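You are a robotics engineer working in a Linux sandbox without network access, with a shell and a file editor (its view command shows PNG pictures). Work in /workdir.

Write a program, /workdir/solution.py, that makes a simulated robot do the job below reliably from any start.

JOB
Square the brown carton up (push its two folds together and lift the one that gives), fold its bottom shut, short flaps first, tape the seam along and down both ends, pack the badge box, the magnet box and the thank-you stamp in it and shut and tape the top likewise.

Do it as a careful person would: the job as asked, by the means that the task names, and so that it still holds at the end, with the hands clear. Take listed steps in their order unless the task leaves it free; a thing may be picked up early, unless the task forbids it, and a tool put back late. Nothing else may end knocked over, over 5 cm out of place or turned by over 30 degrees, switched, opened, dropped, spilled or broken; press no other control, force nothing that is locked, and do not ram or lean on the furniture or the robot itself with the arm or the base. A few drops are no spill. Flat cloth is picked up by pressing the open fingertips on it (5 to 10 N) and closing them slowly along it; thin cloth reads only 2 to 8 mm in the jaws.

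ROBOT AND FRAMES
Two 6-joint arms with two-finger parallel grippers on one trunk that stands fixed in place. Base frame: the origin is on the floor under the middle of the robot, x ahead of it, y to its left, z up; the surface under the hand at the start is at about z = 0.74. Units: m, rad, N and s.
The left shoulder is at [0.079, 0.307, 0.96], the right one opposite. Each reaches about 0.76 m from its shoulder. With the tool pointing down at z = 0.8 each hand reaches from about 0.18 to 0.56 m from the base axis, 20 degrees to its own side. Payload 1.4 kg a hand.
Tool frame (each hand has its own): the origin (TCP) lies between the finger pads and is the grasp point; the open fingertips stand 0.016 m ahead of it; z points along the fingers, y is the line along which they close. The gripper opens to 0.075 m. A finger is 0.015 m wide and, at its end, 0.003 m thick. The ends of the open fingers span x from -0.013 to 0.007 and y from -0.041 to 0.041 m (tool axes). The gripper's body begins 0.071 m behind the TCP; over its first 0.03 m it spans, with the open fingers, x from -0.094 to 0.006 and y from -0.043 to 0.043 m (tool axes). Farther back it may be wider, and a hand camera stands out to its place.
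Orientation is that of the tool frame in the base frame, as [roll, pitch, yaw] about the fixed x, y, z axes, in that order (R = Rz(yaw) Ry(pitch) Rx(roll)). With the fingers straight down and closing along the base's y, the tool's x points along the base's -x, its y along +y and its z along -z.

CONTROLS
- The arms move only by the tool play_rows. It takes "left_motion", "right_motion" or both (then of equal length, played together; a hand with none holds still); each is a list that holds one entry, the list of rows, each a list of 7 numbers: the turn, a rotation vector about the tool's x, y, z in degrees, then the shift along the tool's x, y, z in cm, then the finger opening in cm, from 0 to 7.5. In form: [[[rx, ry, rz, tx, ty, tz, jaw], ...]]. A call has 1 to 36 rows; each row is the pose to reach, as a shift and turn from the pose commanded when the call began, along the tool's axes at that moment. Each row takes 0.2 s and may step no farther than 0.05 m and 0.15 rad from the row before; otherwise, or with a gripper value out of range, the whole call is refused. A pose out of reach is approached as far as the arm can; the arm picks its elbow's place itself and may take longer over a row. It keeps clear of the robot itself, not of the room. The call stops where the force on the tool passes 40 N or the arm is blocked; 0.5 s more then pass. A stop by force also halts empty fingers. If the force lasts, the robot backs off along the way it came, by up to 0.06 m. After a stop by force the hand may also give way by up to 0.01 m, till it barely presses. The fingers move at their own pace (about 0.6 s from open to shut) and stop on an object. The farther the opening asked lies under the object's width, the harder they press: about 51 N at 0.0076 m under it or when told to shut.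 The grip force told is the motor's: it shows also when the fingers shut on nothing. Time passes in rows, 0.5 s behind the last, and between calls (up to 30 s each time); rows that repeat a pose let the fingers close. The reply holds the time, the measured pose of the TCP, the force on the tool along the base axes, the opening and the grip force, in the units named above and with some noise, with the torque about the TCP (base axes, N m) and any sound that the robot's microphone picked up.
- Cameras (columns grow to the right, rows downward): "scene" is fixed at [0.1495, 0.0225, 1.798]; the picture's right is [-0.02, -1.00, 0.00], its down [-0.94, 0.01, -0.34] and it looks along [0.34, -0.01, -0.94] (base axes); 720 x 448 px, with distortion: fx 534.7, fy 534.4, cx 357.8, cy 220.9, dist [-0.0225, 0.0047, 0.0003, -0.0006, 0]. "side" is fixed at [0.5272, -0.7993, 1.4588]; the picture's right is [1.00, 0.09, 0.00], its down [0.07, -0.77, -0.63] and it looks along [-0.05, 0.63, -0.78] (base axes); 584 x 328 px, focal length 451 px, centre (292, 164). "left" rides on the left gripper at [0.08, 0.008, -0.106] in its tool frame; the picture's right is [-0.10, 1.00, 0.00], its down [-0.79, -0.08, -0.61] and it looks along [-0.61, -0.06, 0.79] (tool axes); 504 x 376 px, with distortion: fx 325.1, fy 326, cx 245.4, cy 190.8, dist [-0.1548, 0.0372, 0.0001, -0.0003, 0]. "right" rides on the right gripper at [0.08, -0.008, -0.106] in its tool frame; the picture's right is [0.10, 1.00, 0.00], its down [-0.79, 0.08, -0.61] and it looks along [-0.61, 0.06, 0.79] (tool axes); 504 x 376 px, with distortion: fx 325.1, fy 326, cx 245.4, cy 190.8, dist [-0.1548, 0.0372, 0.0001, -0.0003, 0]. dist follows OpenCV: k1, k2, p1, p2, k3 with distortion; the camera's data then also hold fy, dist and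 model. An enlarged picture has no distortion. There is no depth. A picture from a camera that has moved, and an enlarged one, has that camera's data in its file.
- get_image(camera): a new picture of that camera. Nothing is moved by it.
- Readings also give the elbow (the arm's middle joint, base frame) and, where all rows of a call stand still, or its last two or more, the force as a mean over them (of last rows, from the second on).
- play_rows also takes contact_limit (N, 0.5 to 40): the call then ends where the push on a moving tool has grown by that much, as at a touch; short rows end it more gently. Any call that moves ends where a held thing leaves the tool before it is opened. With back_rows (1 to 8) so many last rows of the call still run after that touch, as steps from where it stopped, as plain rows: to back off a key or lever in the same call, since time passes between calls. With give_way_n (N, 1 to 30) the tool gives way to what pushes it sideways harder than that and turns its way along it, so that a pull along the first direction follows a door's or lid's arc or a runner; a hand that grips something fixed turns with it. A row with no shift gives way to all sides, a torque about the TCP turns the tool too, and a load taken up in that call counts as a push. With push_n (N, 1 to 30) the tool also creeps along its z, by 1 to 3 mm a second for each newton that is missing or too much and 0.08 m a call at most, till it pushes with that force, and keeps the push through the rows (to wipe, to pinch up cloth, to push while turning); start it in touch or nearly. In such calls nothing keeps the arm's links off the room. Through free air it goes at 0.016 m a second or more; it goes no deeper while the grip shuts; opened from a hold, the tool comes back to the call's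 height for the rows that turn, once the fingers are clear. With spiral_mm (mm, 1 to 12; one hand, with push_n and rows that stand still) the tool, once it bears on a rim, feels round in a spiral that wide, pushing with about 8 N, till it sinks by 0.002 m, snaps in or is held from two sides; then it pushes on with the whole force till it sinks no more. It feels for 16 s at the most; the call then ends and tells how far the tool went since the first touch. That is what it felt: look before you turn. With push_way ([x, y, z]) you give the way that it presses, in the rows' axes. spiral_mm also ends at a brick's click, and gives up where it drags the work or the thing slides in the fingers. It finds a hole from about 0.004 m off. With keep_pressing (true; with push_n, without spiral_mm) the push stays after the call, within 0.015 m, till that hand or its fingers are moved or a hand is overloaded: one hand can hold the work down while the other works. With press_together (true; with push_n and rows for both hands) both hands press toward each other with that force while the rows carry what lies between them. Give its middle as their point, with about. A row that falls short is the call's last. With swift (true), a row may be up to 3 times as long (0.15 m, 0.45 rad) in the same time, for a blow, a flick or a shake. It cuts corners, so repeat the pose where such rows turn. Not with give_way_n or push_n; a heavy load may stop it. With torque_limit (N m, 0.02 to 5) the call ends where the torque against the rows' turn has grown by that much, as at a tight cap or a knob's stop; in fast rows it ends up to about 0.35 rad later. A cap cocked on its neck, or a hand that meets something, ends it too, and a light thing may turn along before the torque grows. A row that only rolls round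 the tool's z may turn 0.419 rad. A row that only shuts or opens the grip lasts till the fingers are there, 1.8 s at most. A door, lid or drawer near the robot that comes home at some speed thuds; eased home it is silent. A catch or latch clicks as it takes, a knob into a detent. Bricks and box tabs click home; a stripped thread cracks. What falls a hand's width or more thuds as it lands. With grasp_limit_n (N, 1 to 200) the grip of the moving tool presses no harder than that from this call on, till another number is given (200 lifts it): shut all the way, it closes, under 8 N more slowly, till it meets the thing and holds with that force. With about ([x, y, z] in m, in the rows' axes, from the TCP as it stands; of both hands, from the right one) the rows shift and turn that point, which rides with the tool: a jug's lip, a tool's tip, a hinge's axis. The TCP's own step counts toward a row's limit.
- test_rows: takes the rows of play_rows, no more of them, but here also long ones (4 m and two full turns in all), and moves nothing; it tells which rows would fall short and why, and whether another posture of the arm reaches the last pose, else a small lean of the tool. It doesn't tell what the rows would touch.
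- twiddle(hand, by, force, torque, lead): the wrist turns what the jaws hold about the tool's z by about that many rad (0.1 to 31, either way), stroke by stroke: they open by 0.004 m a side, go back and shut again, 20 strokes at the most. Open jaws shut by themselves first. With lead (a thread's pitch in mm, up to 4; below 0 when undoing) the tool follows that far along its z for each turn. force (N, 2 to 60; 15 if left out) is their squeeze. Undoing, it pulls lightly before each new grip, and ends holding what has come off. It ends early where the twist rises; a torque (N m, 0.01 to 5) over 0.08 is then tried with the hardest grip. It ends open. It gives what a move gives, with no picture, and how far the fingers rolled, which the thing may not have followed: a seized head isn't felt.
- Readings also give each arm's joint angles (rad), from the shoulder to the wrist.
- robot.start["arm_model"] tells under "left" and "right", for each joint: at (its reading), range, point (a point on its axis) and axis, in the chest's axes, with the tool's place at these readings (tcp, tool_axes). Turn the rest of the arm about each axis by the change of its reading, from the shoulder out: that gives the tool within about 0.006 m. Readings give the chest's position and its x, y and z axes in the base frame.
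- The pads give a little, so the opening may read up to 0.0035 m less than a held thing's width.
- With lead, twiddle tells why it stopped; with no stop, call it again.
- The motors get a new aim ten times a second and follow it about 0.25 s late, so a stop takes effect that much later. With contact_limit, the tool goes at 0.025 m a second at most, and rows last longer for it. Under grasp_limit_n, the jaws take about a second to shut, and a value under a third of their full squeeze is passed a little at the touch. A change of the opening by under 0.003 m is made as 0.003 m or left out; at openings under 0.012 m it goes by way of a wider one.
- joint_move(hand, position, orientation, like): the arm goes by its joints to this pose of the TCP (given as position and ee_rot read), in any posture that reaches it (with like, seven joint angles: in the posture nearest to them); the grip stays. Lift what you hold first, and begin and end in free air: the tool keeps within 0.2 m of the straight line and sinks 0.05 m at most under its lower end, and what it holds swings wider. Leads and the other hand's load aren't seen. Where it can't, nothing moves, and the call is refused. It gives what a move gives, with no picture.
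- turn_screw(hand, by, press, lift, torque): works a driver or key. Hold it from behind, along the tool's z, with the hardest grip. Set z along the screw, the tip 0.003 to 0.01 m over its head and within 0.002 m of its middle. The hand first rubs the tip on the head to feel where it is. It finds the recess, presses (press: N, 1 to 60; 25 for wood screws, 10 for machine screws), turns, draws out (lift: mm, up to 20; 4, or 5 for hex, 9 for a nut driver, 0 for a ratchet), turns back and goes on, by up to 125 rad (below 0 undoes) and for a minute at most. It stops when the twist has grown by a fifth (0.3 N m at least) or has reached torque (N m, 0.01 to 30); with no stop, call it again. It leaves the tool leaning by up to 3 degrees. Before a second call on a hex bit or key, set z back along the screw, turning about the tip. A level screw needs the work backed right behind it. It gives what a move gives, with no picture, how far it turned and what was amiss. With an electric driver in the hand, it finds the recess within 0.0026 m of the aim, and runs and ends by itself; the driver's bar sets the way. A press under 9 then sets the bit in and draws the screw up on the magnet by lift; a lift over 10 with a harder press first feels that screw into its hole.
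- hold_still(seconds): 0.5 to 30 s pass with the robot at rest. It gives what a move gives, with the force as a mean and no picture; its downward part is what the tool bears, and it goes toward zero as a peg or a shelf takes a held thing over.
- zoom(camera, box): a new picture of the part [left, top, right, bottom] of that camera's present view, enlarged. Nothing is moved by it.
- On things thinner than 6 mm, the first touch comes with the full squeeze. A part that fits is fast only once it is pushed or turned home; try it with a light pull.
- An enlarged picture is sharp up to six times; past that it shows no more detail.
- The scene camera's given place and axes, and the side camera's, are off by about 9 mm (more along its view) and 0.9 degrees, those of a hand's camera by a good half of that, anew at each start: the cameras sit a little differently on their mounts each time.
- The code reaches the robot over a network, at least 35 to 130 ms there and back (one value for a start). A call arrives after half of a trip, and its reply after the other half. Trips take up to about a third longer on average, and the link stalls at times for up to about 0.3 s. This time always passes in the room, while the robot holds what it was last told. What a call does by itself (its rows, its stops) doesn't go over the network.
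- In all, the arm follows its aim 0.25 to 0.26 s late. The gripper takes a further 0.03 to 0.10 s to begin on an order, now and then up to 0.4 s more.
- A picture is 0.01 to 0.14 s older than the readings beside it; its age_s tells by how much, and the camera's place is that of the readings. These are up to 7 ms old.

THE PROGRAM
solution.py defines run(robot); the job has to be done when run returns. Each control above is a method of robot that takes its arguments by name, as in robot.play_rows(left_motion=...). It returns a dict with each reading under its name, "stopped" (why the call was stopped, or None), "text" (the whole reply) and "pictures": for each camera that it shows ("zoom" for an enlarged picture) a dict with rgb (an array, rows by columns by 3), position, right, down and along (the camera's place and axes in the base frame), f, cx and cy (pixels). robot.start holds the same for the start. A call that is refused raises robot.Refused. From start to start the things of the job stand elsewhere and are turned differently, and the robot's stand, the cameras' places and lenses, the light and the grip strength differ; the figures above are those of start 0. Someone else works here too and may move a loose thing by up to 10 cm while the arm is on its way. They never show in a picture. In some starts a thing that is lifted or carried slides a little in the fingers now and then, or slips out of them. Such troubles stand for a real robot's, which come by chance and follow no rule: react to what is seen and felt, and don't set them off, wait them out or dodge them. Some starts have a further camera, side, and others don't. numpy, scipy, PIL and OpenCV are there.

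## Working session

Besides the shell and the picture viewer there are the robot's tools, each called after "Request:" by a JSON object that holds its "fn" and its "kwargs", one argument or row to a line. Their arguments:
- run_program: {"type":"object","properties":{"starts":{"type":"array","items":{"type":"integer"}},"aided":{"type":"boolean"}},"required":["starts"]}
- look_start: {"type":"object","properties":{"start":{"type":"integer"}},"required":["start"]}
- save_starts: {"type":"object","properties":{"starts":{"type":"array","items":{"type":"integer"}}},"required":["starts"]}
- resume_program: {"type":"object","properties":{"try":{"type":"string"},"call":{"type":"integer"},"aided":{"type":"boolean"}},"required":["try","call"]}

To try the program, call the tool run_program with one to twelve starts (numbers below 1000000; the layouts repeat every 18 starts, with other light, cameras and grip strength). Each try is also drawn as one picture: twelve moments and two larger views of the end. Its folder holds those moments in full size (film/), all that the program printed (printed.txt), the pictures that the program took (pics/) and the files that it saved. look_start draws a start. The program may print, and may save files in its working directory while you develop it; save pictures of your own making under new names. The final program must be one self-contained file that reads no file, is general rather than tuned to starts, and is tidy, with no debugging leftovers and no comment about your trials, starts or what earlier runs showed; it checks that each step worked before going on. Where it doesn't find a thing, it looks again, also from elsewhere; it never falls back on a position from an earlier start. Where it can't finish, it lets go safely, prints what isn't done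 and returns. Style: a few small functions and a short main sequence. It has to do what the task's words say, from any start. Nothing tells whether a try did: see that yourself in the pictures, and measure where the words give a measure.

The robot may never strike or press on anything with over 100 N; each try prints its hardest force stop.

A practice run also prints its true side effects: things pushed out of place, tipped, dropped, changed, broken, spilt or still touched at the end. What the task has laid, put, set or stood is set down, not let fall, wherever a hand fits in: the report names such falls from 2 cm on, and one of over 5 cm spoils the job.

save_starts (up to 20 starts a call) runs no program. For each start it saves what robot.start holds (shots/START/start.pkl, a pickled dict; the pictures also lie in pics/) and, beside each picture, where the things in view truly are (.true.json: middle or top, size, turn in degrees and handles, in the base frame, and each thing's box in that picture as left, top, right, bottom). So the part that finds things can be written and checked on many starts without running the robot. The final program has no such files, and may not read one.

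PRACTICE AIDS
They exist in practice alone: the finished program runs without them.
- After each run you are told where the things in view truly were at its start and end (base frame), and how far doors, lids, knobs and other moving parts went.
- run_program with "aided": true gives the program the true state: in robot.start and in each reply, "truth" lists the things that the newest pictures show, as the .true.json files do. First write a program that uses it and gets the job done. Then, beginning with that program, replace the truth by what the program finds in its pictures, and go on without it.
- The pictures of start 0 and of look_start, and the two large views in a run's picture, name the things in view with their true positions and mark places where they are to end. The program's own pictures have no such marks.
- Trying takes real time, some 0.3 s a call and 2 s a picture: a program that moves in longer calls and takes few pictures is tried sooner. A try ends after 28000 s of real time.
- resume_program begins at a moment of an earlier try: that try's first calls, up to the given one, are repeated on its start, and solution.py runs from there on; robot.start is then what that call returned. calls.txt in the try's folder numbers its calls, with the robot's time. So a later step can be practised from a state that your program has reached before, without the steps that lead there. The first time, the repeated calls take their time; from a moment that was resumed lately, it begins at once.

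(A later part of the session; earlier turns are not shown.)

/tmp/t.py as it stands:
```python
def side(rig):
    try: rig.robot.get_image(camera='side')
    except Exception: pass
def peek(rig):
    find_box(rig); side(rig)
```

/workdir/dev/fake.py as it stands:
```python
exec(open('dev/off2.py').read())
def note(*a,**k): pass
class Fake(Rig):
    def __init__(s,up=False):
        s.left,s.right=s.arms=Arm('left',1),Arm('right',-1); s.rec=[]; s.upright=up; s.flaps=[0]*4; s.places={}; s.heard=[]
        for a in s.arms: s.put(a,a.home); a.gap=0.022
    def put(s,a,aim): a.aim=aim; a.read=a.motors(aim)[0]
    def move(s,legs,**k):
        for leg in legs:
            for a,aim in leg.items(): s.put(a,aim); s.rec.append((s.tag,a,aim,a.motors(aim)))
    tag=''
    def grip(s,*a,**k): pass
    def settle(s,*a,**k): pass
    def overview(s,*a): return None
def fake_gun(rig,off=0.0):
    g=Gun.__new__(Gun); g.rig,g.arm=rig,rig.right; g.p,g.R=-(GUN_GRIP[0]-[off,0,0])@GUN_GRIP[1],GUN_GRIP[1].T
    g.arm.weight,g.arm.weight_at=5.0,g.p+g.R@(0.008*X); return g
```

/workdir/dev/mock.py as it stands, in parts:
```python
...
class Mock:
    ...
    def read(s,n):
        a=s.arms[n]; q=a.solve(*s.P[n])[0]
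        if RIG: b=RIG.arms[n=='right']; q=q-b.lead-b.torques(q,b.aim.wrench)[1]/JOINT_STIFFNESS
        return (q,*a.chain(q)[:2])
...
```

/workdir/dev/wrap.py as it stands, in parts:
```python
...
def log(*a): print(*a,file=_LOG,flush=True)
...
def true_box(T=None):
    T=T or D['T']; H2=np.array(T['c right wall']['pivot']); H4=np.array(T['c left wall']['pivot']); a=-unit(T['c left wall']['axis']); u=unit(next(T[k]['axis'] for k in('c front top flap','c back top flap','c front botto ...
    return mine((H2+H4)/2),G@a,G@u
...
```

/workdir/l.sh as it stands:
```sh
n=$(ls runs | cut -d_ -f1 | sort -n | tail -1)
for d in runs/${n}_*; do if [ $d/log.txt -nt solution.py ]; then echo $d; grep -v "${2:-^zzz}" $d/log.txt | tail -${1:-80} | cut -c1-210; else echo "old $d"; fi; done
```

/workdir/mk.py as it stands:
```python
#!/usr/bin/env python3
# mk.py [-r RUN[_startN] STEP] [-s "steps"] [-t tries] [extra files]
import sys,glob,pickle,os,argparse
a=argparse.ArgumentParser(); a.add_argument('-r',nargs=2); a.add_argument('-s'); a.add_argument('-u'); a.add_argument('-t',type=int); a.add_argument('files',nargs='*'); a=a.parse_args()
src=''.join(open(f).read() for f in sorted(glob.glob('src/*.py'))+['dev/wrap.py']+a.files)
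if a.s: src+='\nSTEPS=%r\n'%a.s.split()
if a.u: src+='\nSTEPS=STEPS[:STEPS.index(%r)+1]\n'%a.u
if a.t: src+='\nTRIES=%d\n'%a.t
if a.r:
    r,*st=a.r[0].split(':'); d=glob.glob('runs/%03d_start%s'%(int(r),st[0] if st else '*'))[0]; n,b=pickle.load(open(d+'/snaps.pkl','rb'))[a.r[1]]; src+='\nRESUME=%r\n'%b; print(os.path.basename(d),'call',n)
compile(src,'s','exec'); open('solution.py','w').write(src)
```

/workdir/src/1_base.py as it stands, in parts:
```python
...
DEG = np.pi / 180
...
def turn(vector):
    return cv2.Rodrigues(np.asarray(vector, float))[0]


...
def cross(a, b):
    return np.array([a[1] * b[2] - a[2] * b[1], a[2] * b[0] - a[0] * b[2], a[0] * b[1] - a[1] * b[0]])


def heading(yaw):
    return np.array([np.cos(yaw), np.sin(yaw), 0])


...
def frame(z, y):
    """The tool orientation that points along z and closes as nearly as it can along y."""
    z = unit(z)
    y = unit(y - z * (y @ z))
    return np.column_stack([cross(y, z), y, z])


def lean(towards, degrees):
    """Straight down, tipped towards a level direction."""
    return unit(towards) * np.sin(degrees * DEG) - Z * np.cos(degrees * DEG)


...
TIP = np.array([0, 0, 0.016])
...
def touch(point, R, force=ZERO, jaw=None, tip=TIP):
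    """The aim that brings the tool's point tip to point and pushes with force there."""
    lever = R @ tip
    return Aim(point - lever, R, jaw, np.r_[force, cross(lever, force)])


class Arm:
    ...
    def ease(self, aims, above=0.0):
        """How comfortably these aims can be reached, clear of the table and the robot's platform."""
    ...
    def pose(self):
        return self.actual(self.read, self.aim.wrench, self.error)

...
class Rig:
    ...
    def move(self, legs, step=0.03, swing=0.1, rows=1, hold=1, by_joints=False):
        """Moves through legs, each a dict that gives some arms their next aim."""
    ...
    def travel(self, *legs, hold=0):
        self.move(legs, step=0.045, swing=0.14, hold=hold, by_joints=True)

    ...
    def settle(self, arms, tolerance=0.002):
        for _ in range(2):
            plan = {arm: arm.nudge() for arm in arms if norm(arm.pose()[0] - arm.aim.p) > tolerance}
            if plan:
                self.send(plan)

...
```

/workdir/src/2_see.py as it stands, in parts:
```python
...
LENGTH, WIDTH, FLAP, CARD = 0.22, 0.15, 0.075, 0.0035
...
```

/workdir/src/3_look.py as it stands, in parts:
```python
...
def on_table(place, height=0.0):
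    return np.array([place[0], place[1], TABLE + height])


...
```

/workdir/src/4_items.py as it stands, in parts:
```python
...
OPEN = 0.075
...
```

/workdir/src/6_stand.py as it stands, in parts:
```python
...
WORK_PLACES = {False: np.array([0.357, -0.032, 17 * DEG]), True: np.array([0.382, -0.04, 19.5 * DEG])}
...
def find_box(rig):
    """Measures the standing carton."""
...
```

```bash
cd /workdir && ./l.sh 60 "pic\|back_off\|withdraw" | head -24; ./m.py -k side -s 1 -e 7 -c 3 -w 560
```

```text
runs/078_start5
== turn_over #270 454s C[358 -41 866] el-90 az17 W88 B95/94/90/90 T0/0/1/2
  box [357 -44] [17 88 0 95 95 90 90] 0.92 0.93 true C[358 -41 866] el-90 az17 W88 B95/94/90/90 T0/0/1/2
#272 460s carry |l[316 79 945] e[-1 0 -4]2d F[0 0 1] g75 |r[392 -169 945] e[-2 -2 -3]2d F[-2 1 -1] g0 C[358 -41 866] el-90 az17 W88 B95/94/90/90 T0/0/1/2
#273 462s carry |l[326 44 859] e[-3 0 -1]1d F[1 1 1] g75 |r[381 -133 854] e[-2 -1 -4]1d F[3 -1 -1] g0 C[358 -41 866] el-90 az17 W88 B95/94/90/90 T0/0/1/2
#274 463s carry |l[329 44 859] e[0 0 0]0d F[-2 0 1] g75 |r[384 -132 857] e[0 0 -1]0d F[2 -1 -2] g0 C[358 -41 866] el-90 az17 W88 B95/94/90/90 T0/0/1/2
#275 465s carry |l[332 36 860] e[1 0 0]0d F[-5 11 2] g75 |r[378 -121 861] e[-3 3 3]1d F[4 -11 -1] g0 C[358 -43 867] el-90 az16 W88 B95/94/90/90 T0/0/1/2
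#276 466s carry |l[333 36 868] e[2 0 -5]1d F[-2 9 -3] g75 |r[377 -121 876] e[-4 3 3]2d F[3 -10 -2] g0 C[357 -43 871] el-88 az15 W88 B95/94/90/90 T0/0/1/1
#278 468s carry |l[357 37 917] e[20 0 1]5d F[4 5 -2] g75 |r[367 -109 923] e[-19 13 6]6d F[-1 -5 -1] g0 C[357 -31 873] el-85 az-9 W88 B95/94/90/90 T0/0/1/1
#280 470s carry |l[351 19 940] e[11 -18 23]8d F[2 -1 1] g75 |r[370 -95 928] e[-22 26 11]8d F[-3 1 -1] g0 C[353 -47 866] el-90 az-10 W88 B94/94/90/90 T0/0/0/1
#282 472s carry |l[353 14 949] e[8 -23 32]9d F[2 0 1] g75 |r[377 -94 927] e[-20 27 10]8d F[-3 1 0] g0 C[353 -47 866] el-90 az-10 W88 B94/94/90/90 T0/0/0/1
#284 474s carry |l[352 11 952] e[2 -27 35]9d F[2 0 1] g75 |r[383 -93 928] e[-20 27 11]8d F[-4 1 0] g0 C[353 -47 866] el-90 az-10 W88 B94/94/90/90 T0/0/0/1
#286 476s carry |l[354 -14 949] e[0 -52 78]19d F[-5 5 14] g75 |r[396 -78 918] e[-13 40 48]14d F[0 -2 10] g0 C[357 -68 865] el-90 az-11 W88 B94/94/90/90 T0/0/-9/12
#288 478s carry |l[358 -18 961] e[4 -55 105]24d F[0 1 2] g75 |r[402 -75 922] e[-8 43 69]18d F[0 0 3] g0 C[364 -71 866] el-90 az-9 W87 B94/94/90/90 T0/0/-4/4 stopped:stopped in row 3 (left hand): the arm was blo
#289 478s carry |l[357 -19 962] e[0 0 0]0d F[-1 1 2] g75 |r[403 -75 922] e[-7 42 69]18d F[1 0 1] g0 C[364 -71 866] el-90 az-9 W87 B94/94/90/90 T0/0/-3/4
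#290 479s carry |l[357 -19 962] e[0 0 0]0d F[0 1 2] g75 |r[402 -74 923] e[0 0 1]0d F[1 0 1] g0 C[364 -71 866] el-90 az-9 W87 B94/94/90/90 T0/0/-3/4
#291 482s carry |l[366 1 950] e[13 -41 95]21d F[-1 -3 12] g74 |r[419 -91 917] e[7 31 65]15d F[-5 4 15] g0 C[365 -68 866] el-90 az-10 W87 B94/94/90/90 T0/0/0/2
  TROUBLE turn_over stopped in row 3 (left hand): the arm was blocked (hand on something outside); the commanded pose is now the measured one
== FAILED turn_over
runs/078_start5 6 (1680, 738)
```

View /workdir/v/m.png

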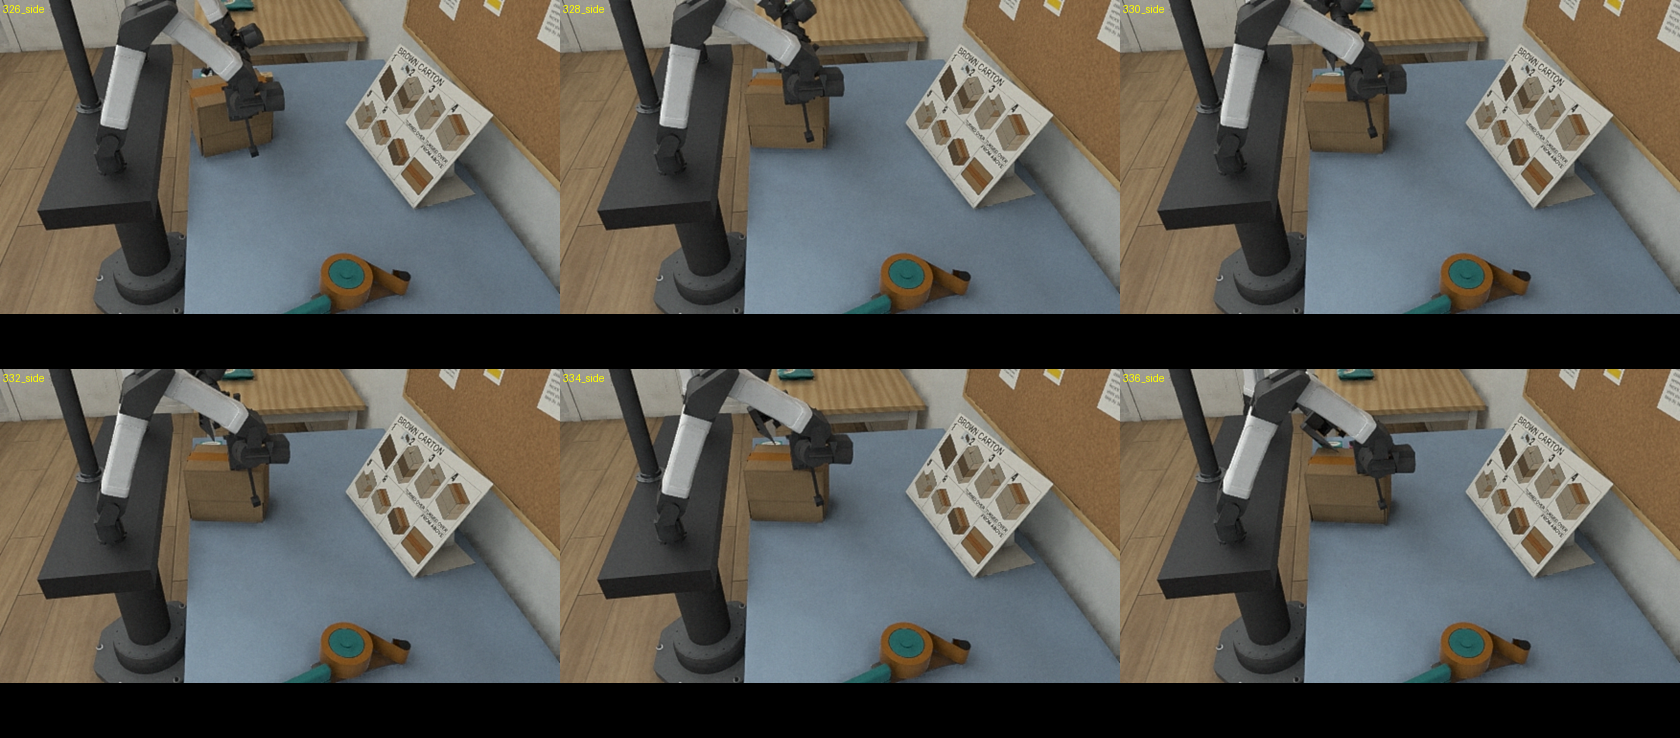

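```bash
cd /workdir && cat > /tmp/x.py <<'E'
def trial(rig,force,lr,rr,rjaw,ln=60,tw=0):
    place=find_box(rig).place
    log('--- trial',force,lr,rr,rjaw,ln)
    def hands(h, force=0.0, gap=0.0, up=0.0):
        v, leg = heading(place[2] + np.pi / 2), {}
        for arm, roll, twist, jaw in ((rig.left, lr, 0, OPEN), (rig.right, rr, tw, rjaw)):
            side = arm.side * v
            R = turn(roll * DEG * v) @ frame(lean(-side, ln), cross(side, Z)) @ turn(twist * DEG * Z)
            point = on_table(place, h + up) + (WIDTH / 2 + CARD + 0.004 + gap) * side
            leg[arm] = touch(point, R, -force * side, jaw, TIP - 0.003 * X)
        return leg
    h=0.12
    rig.travel(hands(h, 0, 0.045, 0.09))
    rig.move([hands(h, 0, 0.025), hands(h, 0, 0.008)], step=0.02)
    rig.settle(rig.arms)
    rig.move([hands(h, 2), hands(h, force)], rows=3)
    for z in (0.01,0.02,0.035,0.035,0.0): rig.move([hands(h+z,force)],step=0.008,hold=2)
    rig.move([hands(h, 2), hands(h, 0, 0.005),hands(h, 0, 0.025), hands(h, 0, 0.045, 0.09)], hold=0)
def exp(rig):
    trial(rig,6,0,-22,0,tw=20)
    trial(rig,7,0,0,OPEN,57)
    trial(rig,10,30,-30,OPEN,57)
E
./mk.py -r 76 end -s "exp" -t 1 /tmp/t.py /tmp/x.py
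```

```text
076_start5 call 270
```

Request:
{"fn": "resume_program", "kwargs": {
  "try": "076_start5",
  "call": 270,
  "aided": true
}}

```text
start 5: the program ran to its end; ended at 527 s after 37 calls; force stops 0; side effects: none; picture: runs/079_start5/film.png
truly, at the start (base frame, m): badge box middle [0.568, 0.063, 0.755], turned -179.0 degrees; brown carton inside top [0.39, -0.209, 0.818], turned -117.0 degrees; magnet box middle [0.428, 0.013, 0.757], turned 23.0 degrees; thank-you stamp middle [0.595, -0.097, 0.752], turned -149.0 degrees; brown carton back wall middle [0.362, -0.363, 0.751], turned to 178.0 degrees (shut 90.0, open 0.0); brown carton back bottom flap middle [0.283, -0.323, 0.751], turned to 0.0 degrees (shut 90.0, open 0.0); brown carton right wall middle [0.346, -0.395, 0.744], turned to 2.0 degrees (shut 90.0, open 0.0); brown carton right bottom flap middle [0.27, -0.356, 0.744], turned to -0.0 degrees (shut 90.0, open 0.0); brown carton back top flap middle [0.441, -0.403, 0.751], turned to 0.0 degrees (shut 90.0, open 0.0); brown carton right top flap middle [0.421, -0.433, 0.744], turned to -0.0 degrees (shut 90.0, open 0.0); brown carton front bottom flap middle [0.35, -0.189, 0.742], turned to 0.0 degrees (shut 90.0, open 0.0); brown carton left wall middle [0.446, -0.198, 0.748], turned to 2.0 degrees (shut 90.0, open 0.0); brown carton left bottom flap middle [0.37, -0.16, 0.748], turned to 0.0 degrees (shut 90.0, open 0.0); brown carton front top flap middle [0.509, -0.27, 0.742], turned to 0.0 degrees (shut 90.0, open 0.0); brown carton left top flap middle [0.521, -0.237, 0.748], turned to 0.0 degrees (shut 90.0, open 0.0); teal tape gun middle [0.556, -0.662, 0.769], turned 19.0 degrees
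truly, at the end (base frame, m): brown carton middle [0.356, 0.028, 0.866], turned -165.0 degrees; badge box middle [0.408, 0.321, 0.755], turned 179.0 degrees; brown carton inside top [0.376, -0.046, 0.911], turned -165.0 degrees; magnet box middle [0.304, 0.322, 0.757], turned 0.0 degrees; thank-you stamp middle [0.507, 0.32, 0.752], turned -180.0 degrees; brown carton front bottom flap middle [0.366, -0.008, 0.917], turned to 90.4 degrees (shut 90.0, open 0.0); brown carton back wall middle [0.391, -0.121, 0.866], turned to 92.5 degrees (shut 90.0, open 0.0); brown carton back bottom flap middle [0.38, -0.084, 0.917], turned to 90.4 degrees (shut 90.0, open 0.0); brown carton right bottom flap middle [0.303, -0.067, 0.91], turned to 94.2 degrees (shut 90.0, open 0.0); brown carton left bottom flap middle [0.444, -0.025, 0.91], turned to 94.6 degrees (shut 90.0, open 0.0); brown carton back top flap middle [0.391, -0.122, 0.778], turned to -0.4 degrees (shut 90.0, open 0.0); brown carton front top flap middle [0.356, 0.028, 0.778], turned to 0.7 degrees (shut 90.0, open 0.0); brown carton right wall middle [0.266, -0.076, 0.866], turned to 87.5 degrees (shut 90.0, open 0.0); brown carton left wall middle [0.481, -0.017, 0.866], turned to 87.5 degrees (shut 90.0, open 0.0); brown carton right top flap middle [0.265, -0.076, 0.782], turned to -0.0 degrees (shut 90.0, open 0.0); brown carton left top flap middle [0.481, -0.017, 0.782], turned to 0.0 degrees (shut 90.0, open 0.0)
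truly, parts that move: brown carton back wall turns from 90 (shut) to 0 (open) degrees: 178 at the start, 92.5 to 178 on the way, 92.5 at the end; brown carton back bottom flap turns from 90 (shut) to 0 (open) degrees: 0 at the start, 0 to 90.4 on the way, 90.4 at the end; brown carton right wall turns from 90 (shut) to 0 (open) degrees: 2 at the start, 2 to 87.5 on the way, 87.5 at the end; brown carton right bottom flap turns from 90 (shut) to 0 (open) degrees: -0 at the start, -0 to 94.5 on the way, 94.2 at the end; brown carton back top flap turns from 90 (shut) to 0 (open) degrees: 0 at the start, -0.5 to 1.6 on the way, -0.4 at the end; brown carton right top flap turns from 90 (shut) to 0 (open) degrees: -0 at the start, -0 to -0 on the way, -0 at the end; brown carton front bottom flap turns from 90 (shut) to 0 (open) degrees: 0 at the start, 0 to 90.4 on the way, 90.4 at the end; brown carton left wall turns from 90 (shut) to 0 (open) degrees: 2 at the start, 2 to 87.5 on the way, 87.5 at the end
```

```bash
cd /workdir && ./l.sh 60 "pic\|back_off\|withdraw\|box\|F\[-\?[0-2] -\?[0-2] -\?[0-2]\] g75 |" | sed 's/ W8.*//'
```

```text
runs/079_start5
== exp #270 454s C[358 -41 866] el-90 az17
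--- trial 6 0 -22 0 60
#275 465s trial |l[332 36 856] e[-1 -1 -2]1d F[-4 7 1] g75 |r[379 -122 858] e[-2 2 1]1d F[3 -7 0] g0 C[359 -44 866] el-90 az16
#276 466s trial |l[332 35 868] e[-1 -1 1]1d F[-1 5 -3] g75 |r[381 -122 870] e[0 2 2]1d F[1 -5 -2] g0 C[359 -45 866] el-90 az16
#277 468s trial |l[332 35 878] e[-1 -1 1]1d F[-2 4 -2] g75 |r[380 -122 881] e[-1 2 3]1d F[2 -5 -1] g0 C[359 -45 866] el-90 az16
#278 469s trial |l[333 35 893] e[0 -1 0]1d F[-2 4 -4] g75 |r[380 -122 896] e[-1 2 3]1d F[2 -6 -1] g0 C[359 -45 866] el-90 az16
#279 470s trial |l[332 35 893] e[0 -1 0]1d F[-2 5 -2] g75 |r[380 -122 896] e[-1 2 4]1d F[1 -6 -1] g0 C[359 -45 866] el-90 az16
#280 473s trial |l[330 36 857] e[-3 -1 -1]1d F[-1 6 3] g75 |r[378 -122 857] e[-3 3 0]2d F[0 -6 2] g0 C[359 -44 866] el-90 az16
#282 480s rest C[358 -43 866] el-90 az16
--- trial 7 0 0 0.075 57
#288 491s trial |l[334 33 857] e[0 -1 -1]0d F[-3 9 1] g75 |r[380 -125 858] e[-2 2 1]1d F[4 -7 -1] g75 C[360 -47 866] el-90 az16
#289 492s trial |l[334 33 868] e[0 -2 0]1d F[-2 7 -1] g75 |r[382 -124 870] e[0 2 2]1d F[1 -6 -2] g75 C[360 -47 866] el-90 az16
#290 494s trial |l[334 33 878] e[0 -2 0]1d F[-2 7 -2] g75 |r[381 -125 880] e[-1 2 2]1d F[2 -7 -2] g75 C[360 -47 866] el-90 az16
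#291 495s trial |l[334 33 893] e[0 -1 1]1d F[-2 7 -3] g75 |r[381 -125 895] e[0 2 2]1d F[3 -7 -2] g75 C[360 -47 866] el-90 az16
#292 496s trial |l[334 33 894] e[0 -1 1]0d F[-2 7 -2] g75 |r[382 -125 895] e[0 2 3]1d F[1 -7 -1] g75 C[360 -47 866] el-90 az16
#293 498s trial |l[332 34 857] e[-2 -1 0]1d F[-1 7 2] g75 |r[380 -124 857] e[-1 2 0]1d F[1 -7 0] g75 C[360 -47 866] el-90 az16
#295 506s rest C[360 -47 866] el-90 az16
--- trial 10 30 -30 0.075 57
#298 513s trial |l[332 38 858] e[-2 -1 0]1d F[-3 2 1] g75 |r[383 -138 854] e[-2 0 -4]1d F[3 -1 -1] g75 C[360 -47 866] el-90 az16
#301 517s trial |l[338 30 860] e[2 -2 2]1d F[-4 10 0] g75 |r[381 -128 859] e[-2 1 1]0d F[5 -11 0] g75 C[362 -50 866] el-90 az15
#302 519s trial |l[337 30 867] e[1 -2 -1]1d F[-3 9 -2] g75 |r[381 -128 871] e[-2 2 3]1d F[2 -9 -2] g75 C[362 -49 866] el-90 az15
#303 520s trial |l[337 31 877] e[1 -1 -1]1d F[-3 8 -1] g75 |r[381 -128 880] e[-2 2 2]1d F[3 -8 -1] g75 C[362 -49 866] el-90 az15
#304 522s trial |l[338 30 892] e[2 -2 -1]1d F[-2 8 -2] g75 |r[381 -127 894] e[-2 2 2]1d F[2 -9 -1] g75 C[363 -50 868] el-89 az14
#305 523s trial |l[337 30 892] e[2 -2 -1]1d F[-2 9 -2] g75 |r[381 -127 895] e[-2 2 2]1d F[3 -9 -2] g75 C[363 -50 868] el-89 az14
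#306 525s trial |l[332 31 857] e[-4 -1 -1]1d F[-2 11 1] g75 |r[378 -126 857] e[-5 3 -1]2d F[2 -11 1] g75 C[368 -46 866] el-90 az15
== end #307 527s C[368 -45 866] el-90 az16
```

```bash
cd /workdir && sed -n '/== stand/,/== fold_short/p' runs/073_start5/log.txt | cut -c1-170; cat shots/5/pics/*scene.true.json 2>/dev/null | head -c 1500; ls shots | head -30
```

```text
== stand #126 199s C[400 -8 818] el0 az87 W89 B0/0/0/0 T0/0/0/0
#127 pic scene find_lying
  lying [399.9 -12.6  -2.5  90.7] 0.93 [0.05, 0.12, 0.66, 0.92, 0.93] true C[400 -8 818] el0 az87 W89 B0/0/0/0 T0/0/0/0
#128 204s stand |r[266 -21 1025] e[-1 1 -7]2d F[-1 2 1] g75 C[400 -8 818] el0 az87 W89 B0/0/0/0 T0/0/0/0
#129 207s stand |r[313 -6 910] e[0 -4 -2]1d F[-2 -2 0] g75 C[400 -8 818] el0 az87 W89 B0/0/0/0 T0/0/0/0
#130 209s stand |r[317 0 920] e[4 2 7]2d F[-1 -1 2] g3 C[409 -4 821] el-3 az87 W90 B0/0/0/-22 T0/0/3/0
#131 217s stand |r[385 -116 976] e[-3 -4 -5]2d F[0 1 0] g2 C[360 -32 881] el-88 az17 W88 B0/0/0/-9 T0/0/1/0
#132 pic scene stand
  hang C[361 -30 880] el-88 az17 W88 B0/0/0/-9 T0/0/1/0
#133 218s set_down |r[385 -114 976] e[-3 -2 -5]1d F[0 0 0] g3 C[361 -29 881] el-87 az17 W88 B0/0/0/-9 T0/0/1/0
#134 221s set_down |r[384 -100 965] e[-1 3 5]2d F[-1 -2 2] g3 C[364 -24 866] el-90 az17 W88 B0/0/0/-2 T0/0/1/0
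#135 222s set_down |r[386 -104 960] e[1 0 1]1d F[-2 -1 -1] g30 C[365 -24 866] el-90 az17 W88 B0/0/0/-5 T0/0/1/0
#136 223s set_down |r[390 -102 1011] e[4 1 1]2d F[-3 -2 0] g30 C[365 -24 866] el-90 az17 W88 B0/0/0/-5 T0/0/1/0
== fold_short_flaps #136 223s C[365 -24 866] el-90 az17 W88 B0/0/0/-5 T0/0/1/0
{"time_s": 0.0, "things": [{"name": "badge box", "centre": [0.568, 0.063, 0.755], "size": [0.075, 0.05, 0.03], "yaw": -179.0, "tilt": 0, "foot_top_z": [0.74, 0.77], "box": [292, 226, 326, 269]}, {"name": "brown carton inside", "top": [0.39, -0.209, 0.818], "size": [0.208, 0.138], "yaw": -117.0}, {"name": "magnet box", "centre": [0.428, 0.013, 0.757], "size": [0.085, 0.045, 0.035], "yaw": 23.0, "tilt": 0, "foot_top_z": [0.74, 0.775], "box": [330, 278, 374, 327]}, {"name": "thank-you stamp", "centre": [0.595, -0.097, 0.752], "size": [0.06, 0.04, 0.025], "yaw": -149.0, "tilt": 0, "foot_top_z": [0.74, 0.765], "box": [361, 199, 393, 231]}, {"name": "brown carton back wall", "centre": [0.362, -0.363, 0.751], "moves": "turns", "axis": [-0.89, 0.45, 0.0], "pivot": [0.312, -0.461, 0.749], "now": 178.0, "shut_open": [90.0, 0.0], "box": [479, 247, 586, 311]}, {"name": "brown carton back bottom flap", "centre": [0.283, -0.323, 0.751], "handles": [[0.24, -0.341, 0.751]], "moves": "turns", "axis": [-0.45, -0.89, 0.0], "pivot": [0.317, -0.34, 0.751], "now": 0.0, "shut_open": [90.0, 0.0], "box": [478, 294, 585, 347]}, {"name": "brown carton right wall", "centre": [0.346, -0.395, 0.744], "moves": "turns", "axis": [-0.89, 0.45, 0.0], "pivot": [0.38, -0.328, 0.743], "now": 2.0, "shut_open": [90.0, 0.0]}, {"name": "brown carton right bottom flap", "centre": [0.27, -0.356, 0.744], "handles": [[0.254, -0.321, 0.744]], "moves": "turns", "axis": [0.45, 0.89, -0.03], "pivot": [0.304, -0.373, 0.744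], 0
1
10
11
12
13
14
15
16
17
2
3
4
5
6
7
8
9
```

```bash
cd /workdir && cat > /tmp/a.py <<'E'
exec(open('dev/fake.py').read())
rig=Fake()
def hand(arm,pose,roll,ln,tw=0,force=6,gap=0,up=0):
    v=heading(pose[2]+np.pi/2); side=arm.side*v
    R = turn(roll * DEG * v) @ frame(lean(-side, ln), cross(side, Z))@turn(tw*DEG*Z)
    point = on_table(pose, pose[3] + up) + (WIDTH / 2 + CARD + 0.004 + gap) * side
    return touch(point, R, -force * side, 0, TIP - 0.003 * X)
P=WORK_PLACES[False]
for arm in rig.arms:
  for ln in (40,55,70,85):
    print(arm.name,ln,' '.join(f'{tw}:{min(arm.ease([hand(arm,(*P,h),0,ln,tw)]) for h in(0.12,0.16)):.2f}' for tw in range(-180,180,30)))
E
python3 /tmp/a.py
```

```text
left 40 -180:-0.39 -150:0.17 -120:0.69 -90:0.75 -60:0.46 -30:0.68 0:0.79 30:0.72 60:0.52 90:-0.02 120:-0.59 150:-0.98
left 55 -180:-0.46 -150:0.10 -120:0.52 -90:0.54 -60:0.39 -30:0.60 0:0.55 30:0.47 60:0.39 90:0.03 120:-0.54 150:-1.04
left 70 -180:-0.64 -150:-0.09 -120:0.41 -90:0.28 -60:0.35 -30:0.40 0:0.34 30:0.27 60:0.20 90:0.16 120:-0.39 150:-0.95
left 85 -180:-0.96 -150:-0.43 -120:-0.29 -90:-0.19 -60:-0.13 -30:-0.11 0:-0.16 30:-0.28 60:-0.45 90:-0.59 120:-0.65 150:-0.67
right 40 -180:0.49 -150:0.18 -120:-0.37 -90:-0.95 -60:-0.62 -30:-0.05 0:0.47 30:0.44 60:0.41 90:0.41 120:0.42 150:0.45
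right 55 -180:0.42 -150:0.37 -120:-0.18 -90:-0.75 -60:-0.83 -30:-0.25 0:0.30 30:0.37 60:0.35 90:0.34 120:0.36 150:0.39
right 70 -180:0.22 -150:0.25 -120:0.13 -90:-0.42 -60:-1.00 -30:-0.59 0:-0.03 30:0.13 60:0.12 90:0.12 120:0.14 150:0.18
right 85 -180:-0.30 -150:-0.25 -120:-0.24 -90:-0.27 -60:-0.33 -30:-0.87 0:-0.75 30:-0.50 60:-0.52 90:-0.50 120:-0.45 150:-0.38
```

```bash
cd /workdir && cat > /tmp/x.py <<'E'
def trial(rig,force,L,Rr):
    place=find_box(rig).place
    log('--- trial',force,L,Rr)
    def hands(h, force=0.0, gap=0.0, up=0.0):
        v, leg = heading(place[2] + np.pi / 2), {}
        for arm, (ln, twist, jaw) in ((rig.left, L), (rig.right, Rr)):
            side = arm.side * v
            R = frame(lean(-side, ln), cross(side, Z)) @ turn(twist * DEG * Z)
            point = on_table(place, h + up) + (WIDTH / 2 + CARD + 0.003 + gap) * side
            leg[arm] = touch(point, R, -force * side, jaw, TIP - 0.003 * X)
        return leg
    h=0.12
    rig.travel(hands(h, 0, 0.045, 0.09))
    rig.move([hands(h, 0, 0.025), hands(h, 0, 0.008)], step=0.02)
    rig.settle(rig.arms)
    rig.move([hands(h, 2), hands(h, force)], rows=3)
    for z in (0.012,0.03):
        rig.move([hands(h+z,force)],step=0.008,hold=2); log('   tilt towards left',round(-true_box()[1][1]/DEG,1))
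    rig.move([hands(h,force),hands(h, 2), hands(h, 0, 0.005),hands(h, 0, 0.025), hands(h, 0, 0.045, 0.09)],step=0.01, hold=0)
def exp(rig):
    trial(rig,6,(45,-90,0),(45,90,0))
    trial(rig,6,(62,-145,0),(62,180,0))
    trial(rig,16,(60,0,OPEN),(60,0,OPEN))
E
./mk.py -r 76 end -s "exp" -t 1 /tmp/t.py /tmp/x.py
```

```text
076_start5 call 270
```

Request:
{"fn": "resume_program", "kwargs": {
  "try": "076_start5",
  "call": 270,
  "aided": true
}}

```text
start 5: the program ran to its end; ended at 516 s after 29 calls; force stops 0; side effects: none; picture: runs/080_start5/film.png
truly, at the start (base frame, m): badge box middle [0.568, 0.063, 0.755], turned -179.0 degrees; brown carton inside top [0.39, -0.209, 0.818], turned -117.0 degrees; magnet box middle [0.428, 0.013, 0.757], turned 23.0 degrees; thank-you stamp middle [0.595, -0.097, 0.752], turned -149.0 degrees; brown carton back wall middle [0.362, -0.363, 0.751], turned to 178.0 degrees (shut 90.0, open 0.0); brown carton back bottom flap middle [0.283, -0.323, 0.751], turned to 0.0 degrees (shut 90.0, open 0.0); brown carton right wall middle [0.346, -0.395, 0.744], turned to 2.0 degrees (shut 90.0, open 0.0); brown carton right bottom flap middle [0.27, -0.356, 0.744], turned to -0.0 degrees (shut 90.0, open 0.0); brown carton back top flap middle [0.441, -0.403, 0.751], turned to 0.0 degrees (shut 90.0, open 0.0); brown carton right top flap middle [0.421, -0.433, 0.744], turned to -0.0 degrees (shut 90.0, open 0.0); brown carton front bottom flap middle [0.35, -0.189, 0.742], turned to 0.0 degrees (shut 90.0, open 0.0); brown carton left wall middle [0.446, -0.198, 0.748], turned to 2.0 degrees (shut 90.0, open 0.0); brown carton left bottom flap middle [0.37, -0.16, 0.748], turned to 0.0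 degrees (shut 90.0, open 0.0); brown carton front top flap middle [0.509, -0.27, 0.742], turned to 0.0 degrees (shut 90.0, open 0.0); brown carton left top flap middle [0.521, -0.237, 0.748], turned to 0.0 degrees (shut 90.0, open 0.0); teal tape gun middle [0.556, -0.662, 0.769], turned 19.0 degrees
truly, at the end (base frame, m): brown carton middle [0.345, 0.025, 0.866], turned -164.0 degrees; badge box middle [0.408, 0.321, 0.755], turned 179.0 degrees; brown carton inside top [0.367, -0.048, 0.911], turned -164.0 degrees; magnet box middle [0.304, 0.322, 0.757], turned 0.0 degrees; thank-you stamp middle [0.507, 0.32, 0.752], turned -180.0 degrees; brown carton back wall middle [0.382, -0.124, 0.866], turned to 92.5 degrees (shut 90.0, open 0.0); brown carton front bottom flap middle [0.356, -0.011, 0.917], turned to 90.4 degrees (shut 90.0, open 0.0); brown carton back bottom flap middle [0.372, -0.087, 0.917], turned to 90.4 degrees (shut 90.0, open 0.0); brown carton left bottom flap middle [0.434, -0.027, 0.91], turned to 94.7 degrees (shut 90.0, open 0.0); brown carton right bottom flap middle [0.293, -0.072, 0.91], turned to 94.3 degrees (shut 90.0, open 0.0); brown carton back top flap middle [0.382, -0.123, 0.778], turned to 1.3 degrees (shut 90.0, open 0.0); brown carton left wall middle [0.471, -0.018, 0.866], turned to 87.5 degrees (shut 90.0, open 0.0); brown carton front top flap middle [0.345, 0.025, 0.778], turned to 0.2 degrees (shut 90.0, open 0.0); brown carton right wall middle [0.256, -0.081, 0.866], turned to 87.5 degrees (shut 90.0, open 0.0); brown carton left top flap middle [0.471, -0.018, 0.782], turned to 0.0 degrees (shut 90.0, open 0.0); brown carton right top flap middle [0.256, -0.081, 0.782], turned to -0.0 degrees (shut 90.0, open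 0.0)
truly, parts that move: brown carton back wall turns from 90 (shut) to 0 (open) degrees: 178 at the start, 92.5 to 178 on the way, 92.5 at the end; brown carton back bottom flap turns from 90 (shut) to 0 (open) degrees: 0 at the start, 0 to 90.4 on the way, 90.4 at the end; brown carton right wall turns from 90 (shut) to 0 (open) degrees: 2 at the start, 2 to 87.5 on the way, 87.5 at the end; brown carton right bottom flap turns from 90 (shut) to 0 (open) degrees: -0 at the start, -0 to 94.5 on the way, 94.3 at the end; brown carton back top flap turns from 90 (shut) to 0 (open) degrees: 0 at the start, 0 to 1.6 on the way, 1.3 at the end; brown carton right top flap turns from 90 (shut) to 0 (open) degrees: -0 at the start, -0 to -0 on the way, -0 at the end; brown carton front bottom flap turns from 90 (shut) to 0 (open) degrees: 0 at the start, 0 to 90.4 on the way, 90.4 at the end; brown carton left wall turns from 90 (shut) to 0 (open) degrees: 2 at the start, 2 to 87.5 on the way, 87.5 at the end
```

```bash
cd /workdir && ./l.sh 60 "pic\|back_off\|withdraw\|box\|F\[-\?[0-2] -\?[0-2] -\?[0-2]\] g[0-9]* |" | sed 's/ W8.*//'
```

```text
runs/080_start5
== exp #270 454s C[358 -41 866] el-90 az17
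--- trial 6 (45, -90, 0) (45, 90, 0)
#276 464s trial |l[331 33 861] e[0 0 1]0d F[-4 7 1] g0 |r[375 -121 861] e[-2 2 1]1d F[5 -6 -1] g0 C[359 -44 867] el-90 az17
#277 465s trial |l[331 33 871] e[0 0 -1]0d F[-2 5 -3] g0 |r[375 -121 874] e[-3 2 2]1d F[2 -5 -2] g0 C[358 -44 878] el-89 az17
   tilt towards left 1.1
#278 467s trial |l[331 33 890] e[0 0 0]0d F[-1 5 -3] g0 |r[375 -120 891] e[-3 2 1]1d F[0 -7 -2] g0 C[359 -44 895] el-89 az17
   tilt towards left 0.6
#280 474s rest C[357 -43 866] el-90 az17
--- trial 6 (62, -145, 0) (62, 180, 0)
#286 484s trial |l[331 32 861] e[0 1 -2]0d F[-5 8 1] g0 |r[379 -123 862] e[0 -1 -1]0d F[5 -9 -1] g0 C[358 -47 866] el-90 az17
#287 486s trial |l[331 32 874] e[-1 1 0]0d F[-3 6 -3] g0 |r[379 -123 874] e[0 -1 -1]1d F[2 -5 -2] g0 C[358 -46 866] el-90 az17
   tilt towards left -0.0
#288 488s trial |l[332 32 893] e[0 1 1]0d F[-1 6 -2] g0 |r[382 -123 893] e[3 -1 1]1d F[1 -6 -2] g0 C[358 -47 866] el-90 az17
   tilt towards left -0.0
#290 496s rest C[358 -46 866] el-90 az17
--- trial 16 (60, 0, 0.075) (60, 0, 0.075)
#296 508s trial |l[330 31 855] e[-2 0 -2]1d F[-6 18 1] g75 |r[378 -126 859] e[-4 1 1]1d F[7 -17 -2] g75 C[359 -49 866] el-90 az16
#297 509s trial |l[330 30 868] e[-2 -1 -2]1d F[-5 14 -3] g75 |r[381 -126 875] e[-1 1 5]1d F[6 -15 0] g75 C[359 -50 866] el-90 az16
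   tilt towards left -0.0
#298 511s trial |l[330 30 885] e[-2 -1 -3]1d F[-5 14 -2] g75 |r[382 -125 891] e[0 2 4]1d F[4 -15 -1] g75 C[359 -50 868] el-89 az16
   tilt towards left 1.1
== end #299 516s C[358 -48 866] el-90 az16
```

```bash
cd /workdir && cat > /tmp/a.py <<'E'
exec(open('dev/fake.py').read())
rig=Fake()
def hand(arm,pose,roll,ln,force=6,gap=0,up=0):
    v=heading(pose[2]+np.pi/2); side=arm.side*v
    R = turn(roll * DEG * v) @ frame(lean(-side, ln), v)
    point = on_table(pose, pose[3] + up) + (WIDTH / 2 + CARD + 0.004 + gap) * side
    return touch(point, R, -force * side, 0)
def hand2(arm,pose,roll,ln,tw):
    v=heading(pose[2]+np.pi/2); side=arm.side*v
    return turn(roll * DEG * v) @ frame(lean(-side, ln), cross(side, Z))@turn(tw*DEG*Z)
print(np.abs(hand(rig.left,(0.4,0,0,0.1),0,45).R-hand2(rig.left,(0.4,0,0,0.1),0,45,-90)).max(),np.abs(hand(rig.right,(0.4,0,0,0.1),0,45).R-hand2(rig.right,(0.4,0,0,0.1),0,45,90)).max())
for yaw in (0,17):
 for ln in (40,50):
  for x,h in ((0.44,0.114),(0.38,0.225),(0.40,0.114),(0.38,0.14),(0.38,0.095)):
    print(yaw,ln,x,h,' '.join(f'{r}:'+'/'.join(f'{arm.ease([hand(arm,(x,0 if yaw==0 else -0.03,yaw*DEG,h),r,ln)]):.1f}' for arm in rig.arms) for r in range(-90,61,15)))
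E
python3 /tmp/a.py
```

```text
1.1102230246251565e-16 1.1102230246251565e-16
0 40 0.44 0.114 -90:-0.4/-0.4 -75:0.2/0.2 -60:0.5/0.5 -45:0.7/0.7 -30:1.0/1.0 -15:0.9/0.9 0:0.8/0.8 15:0.4/0.4 30:-0.1/-0.1 45:-0.6/-0.6 60:-1.1/-1.1
0 40 0.38 0.225 -90:0.2/0.2 -75:0.3/0.3 -60:0.5/0.5 -45:0.7/0.7 -30:1.0/1.0 -15:0.9/0.9 0:0.6/0.6 15:0.2/0.2 30:-0.1/-0.1 45:-0.4/-0.4 60:-0.9/-0.9
0 40 0.4 0.114 -90:-0.5/-0.5 -75:0.0/0.0 -60:0.4/0.4 -45:0.6/0.6 -30:0.8/0.8 -15:0.9/0.9 0:0.9/0.9 15:0.6/0.6 30:0.2/0.2 45:-0.3/-0.3 60:-0.7/-0.7
0 40 0.38 0.14 -90:-0.5/-0.5 -75:0.2/0.2 -60:0.3/0.3 -45:0.5/0.5 -30:0.6/0.6 -15:0.7/0.7 0:0.9/0.9 15:0.5/0.5 30:0.2/0.2 45:-0.2/-0.2 60:-0.6/-0.6
0 40 0.38 0.095 -90:-0.7/-0.7 -75:-0.1/-0.1 -60:0.3/0.3 -45:0.5/0.5 -30:0.6/0.6 -15:0.7/0.7 0:0.9/0.9 15:0.7/0.7 30:0.3/0.3 45:-0.1/-0.1 60:-0.6/-0.6
0 50 0.44 0.114 -90:-0.3/-0.3 -75:0.2/0.2 -60:0.5/0.5 -45:0.7/0.7 -30:0.8/0.8 -15:0.7/0.7 0:0.7/0.7 15:0.5/0.5 30:0.1/0.1 45:-0.4/-0.4 60:-0.7/-0.7
0 50 0.38 0.225 -90:0.2/0.2 -75:0.3/0.3 -60:0.5/0.5 -45:0.7/0.7 -30:0.8/0.8 -15:0.7/0.7 0:0.7/0.7 15:0.4/0.4 30:0.1/0.1 45:-0.3/-0.3 60:-0.6/-0.6
0 50 0.4 0.114 -90:-0.5/-0.5 -75:0.0/0.0 -60:0.4/0.4 -45:0.6/0.6 -30:0.8/0.8 -15:0.7/0.7 0:0.7/0.7 15:0.6/0.6 30:0.3/0.3 45:-0.1/-0.1 60:-0.5/-0.5
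0 50 0.38 0.14 -90:-0.4/-0.4 -75:0.2/0.2 -60:0.4/0.4 -45:0.5/0.5 -30:0.7/0.7 -15:0.7/0.7 0:0.7/0.7 15:0.6/0.6 30:0.3/0.3 45:-0.0/-0.0 60:-0.4/-0.4
0 50 0.38 0.095 -90:-0.7/-0.7 -75:-0.2/-0.2 -60:0.3/0.3 -45:0.5/0.5 -30:0.7/0.7 -15:0.7/0.7 0:0.7/0.7 15:0.6/0.6 30:0.5/0.5 45:0.1/0.1 60:-0.3/-0.3
17 40 0.44 0.114 -90:-0.4/-0.2 -75:0.1/0.3 -60:0.5/0.6 -45:0.6/0.7 -30:0.8/0.8 -15:0.9/0.7 0:1.0/0.2 15:0.8/-0.4 30:0.7/-1.2 45:0.4/-1.9 60:-0.1/-2.4
17 40 0.38 0.225 -90:0.2/0.3 -75:0.3/0.5 -60:0.5/0.7 -45:0.7/0.8 -30:0.8/0.8 -15:1.0/0.5 0:0.9/0.1 15:0.7/-0.3 30:0.5/-0.7 45:0.3/-1.0 60:-0.0/-1.2
17 40 0.4 0.114 -90:-0.5/-0.3 -75:0.1/0.3 -60:0.3/0.6 -45:0.5/0.7 -30:0.5/0.8 -15:0.6/0.8 0:0.7/0.4 15:0.8/-0.0 30:0.7/-0.5 45:0.5/-1.1 60:0.2/-1.6
17 40 0.38 0.14 -90:-0.4/-0.3 -75:0.2/0.4 -60:0.3/0.5 -45:0.3/0.8 -30:0.5/0.8 -15:0.7/0.8 0:0.9/0.4 15:0.8/0.0 30:0.7/-0.5 45:0.5/-0.7 60:0.2/-1.2
17 40 0.38 0.095 -90:-0.6/-0.5 -75:-0.1/0.2 -60:0.3/0.4 -45:0.3/0.7 -30:0.4/0.8 -15:0.4/0.8 0:0.6/0.5 15:0.8/0.2 30:0.7/-0.4 45:0.4/-0.7 60:0.3/-1.2
17 50 0.44 0.114 -90:-0.4/-0.1 -75:0.0/0.3 -60:0.4/0.5 -45:0.5/0.5 -30:0.7/0.6 -15:0.8/0.6 0:0.8/0.2 15:0.7/-0.4 30:0.6/-1.1 45:0.4/-1.6 60:0.3/-2.1
17 50 0.38 0.225 -90:0.2/0.3 -75:0.3/0.5 -60:0.4/0.5 -45:0.6/0.5 -30:0.7/0.6 -15:0.8/0.4 0:0.9/0.1 15:0.7/-0.3 30:0.6/-0.7 45:0.4/-0.9 60:0.3/-1.0
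17 50 0.4 0.114 -90:-0.5/-0.2 -75:-0.1/0.3 -60:0.3/0.5 -45:0.4/0.5 -30:0.5/0.6 -15:0.6/0.6 0:0.7/0.4 15:0.7/-0.0 30:0.6/-0.5 45:0.4/-0.9 60:0.3/-1.3
17 50 0.38 0.14 -90:-0.5/-0.2 -75:0.1/0.5 -60:0.2/0.5 -45:0.3/0.5 -30:0.3/0.6 -15:0.6/0.6 0:0.8/0.4 15:0.7/0.0 30:0.6/-0.4 45:0.4/-0.7 60:0.3/-0.9
17 50 0.38 0.095 -90:-0.7/-0.4 -75:-0.3/0.1 -60:0.2/0.4 -45:0.3/0.5 -30:0.4/0.6 -15:0.4/0.6 0:0.5/0.5 15:0.7/0.1 30:0.5/-0.3 45:0.4/-0.6 60:0.2/-0.9
```

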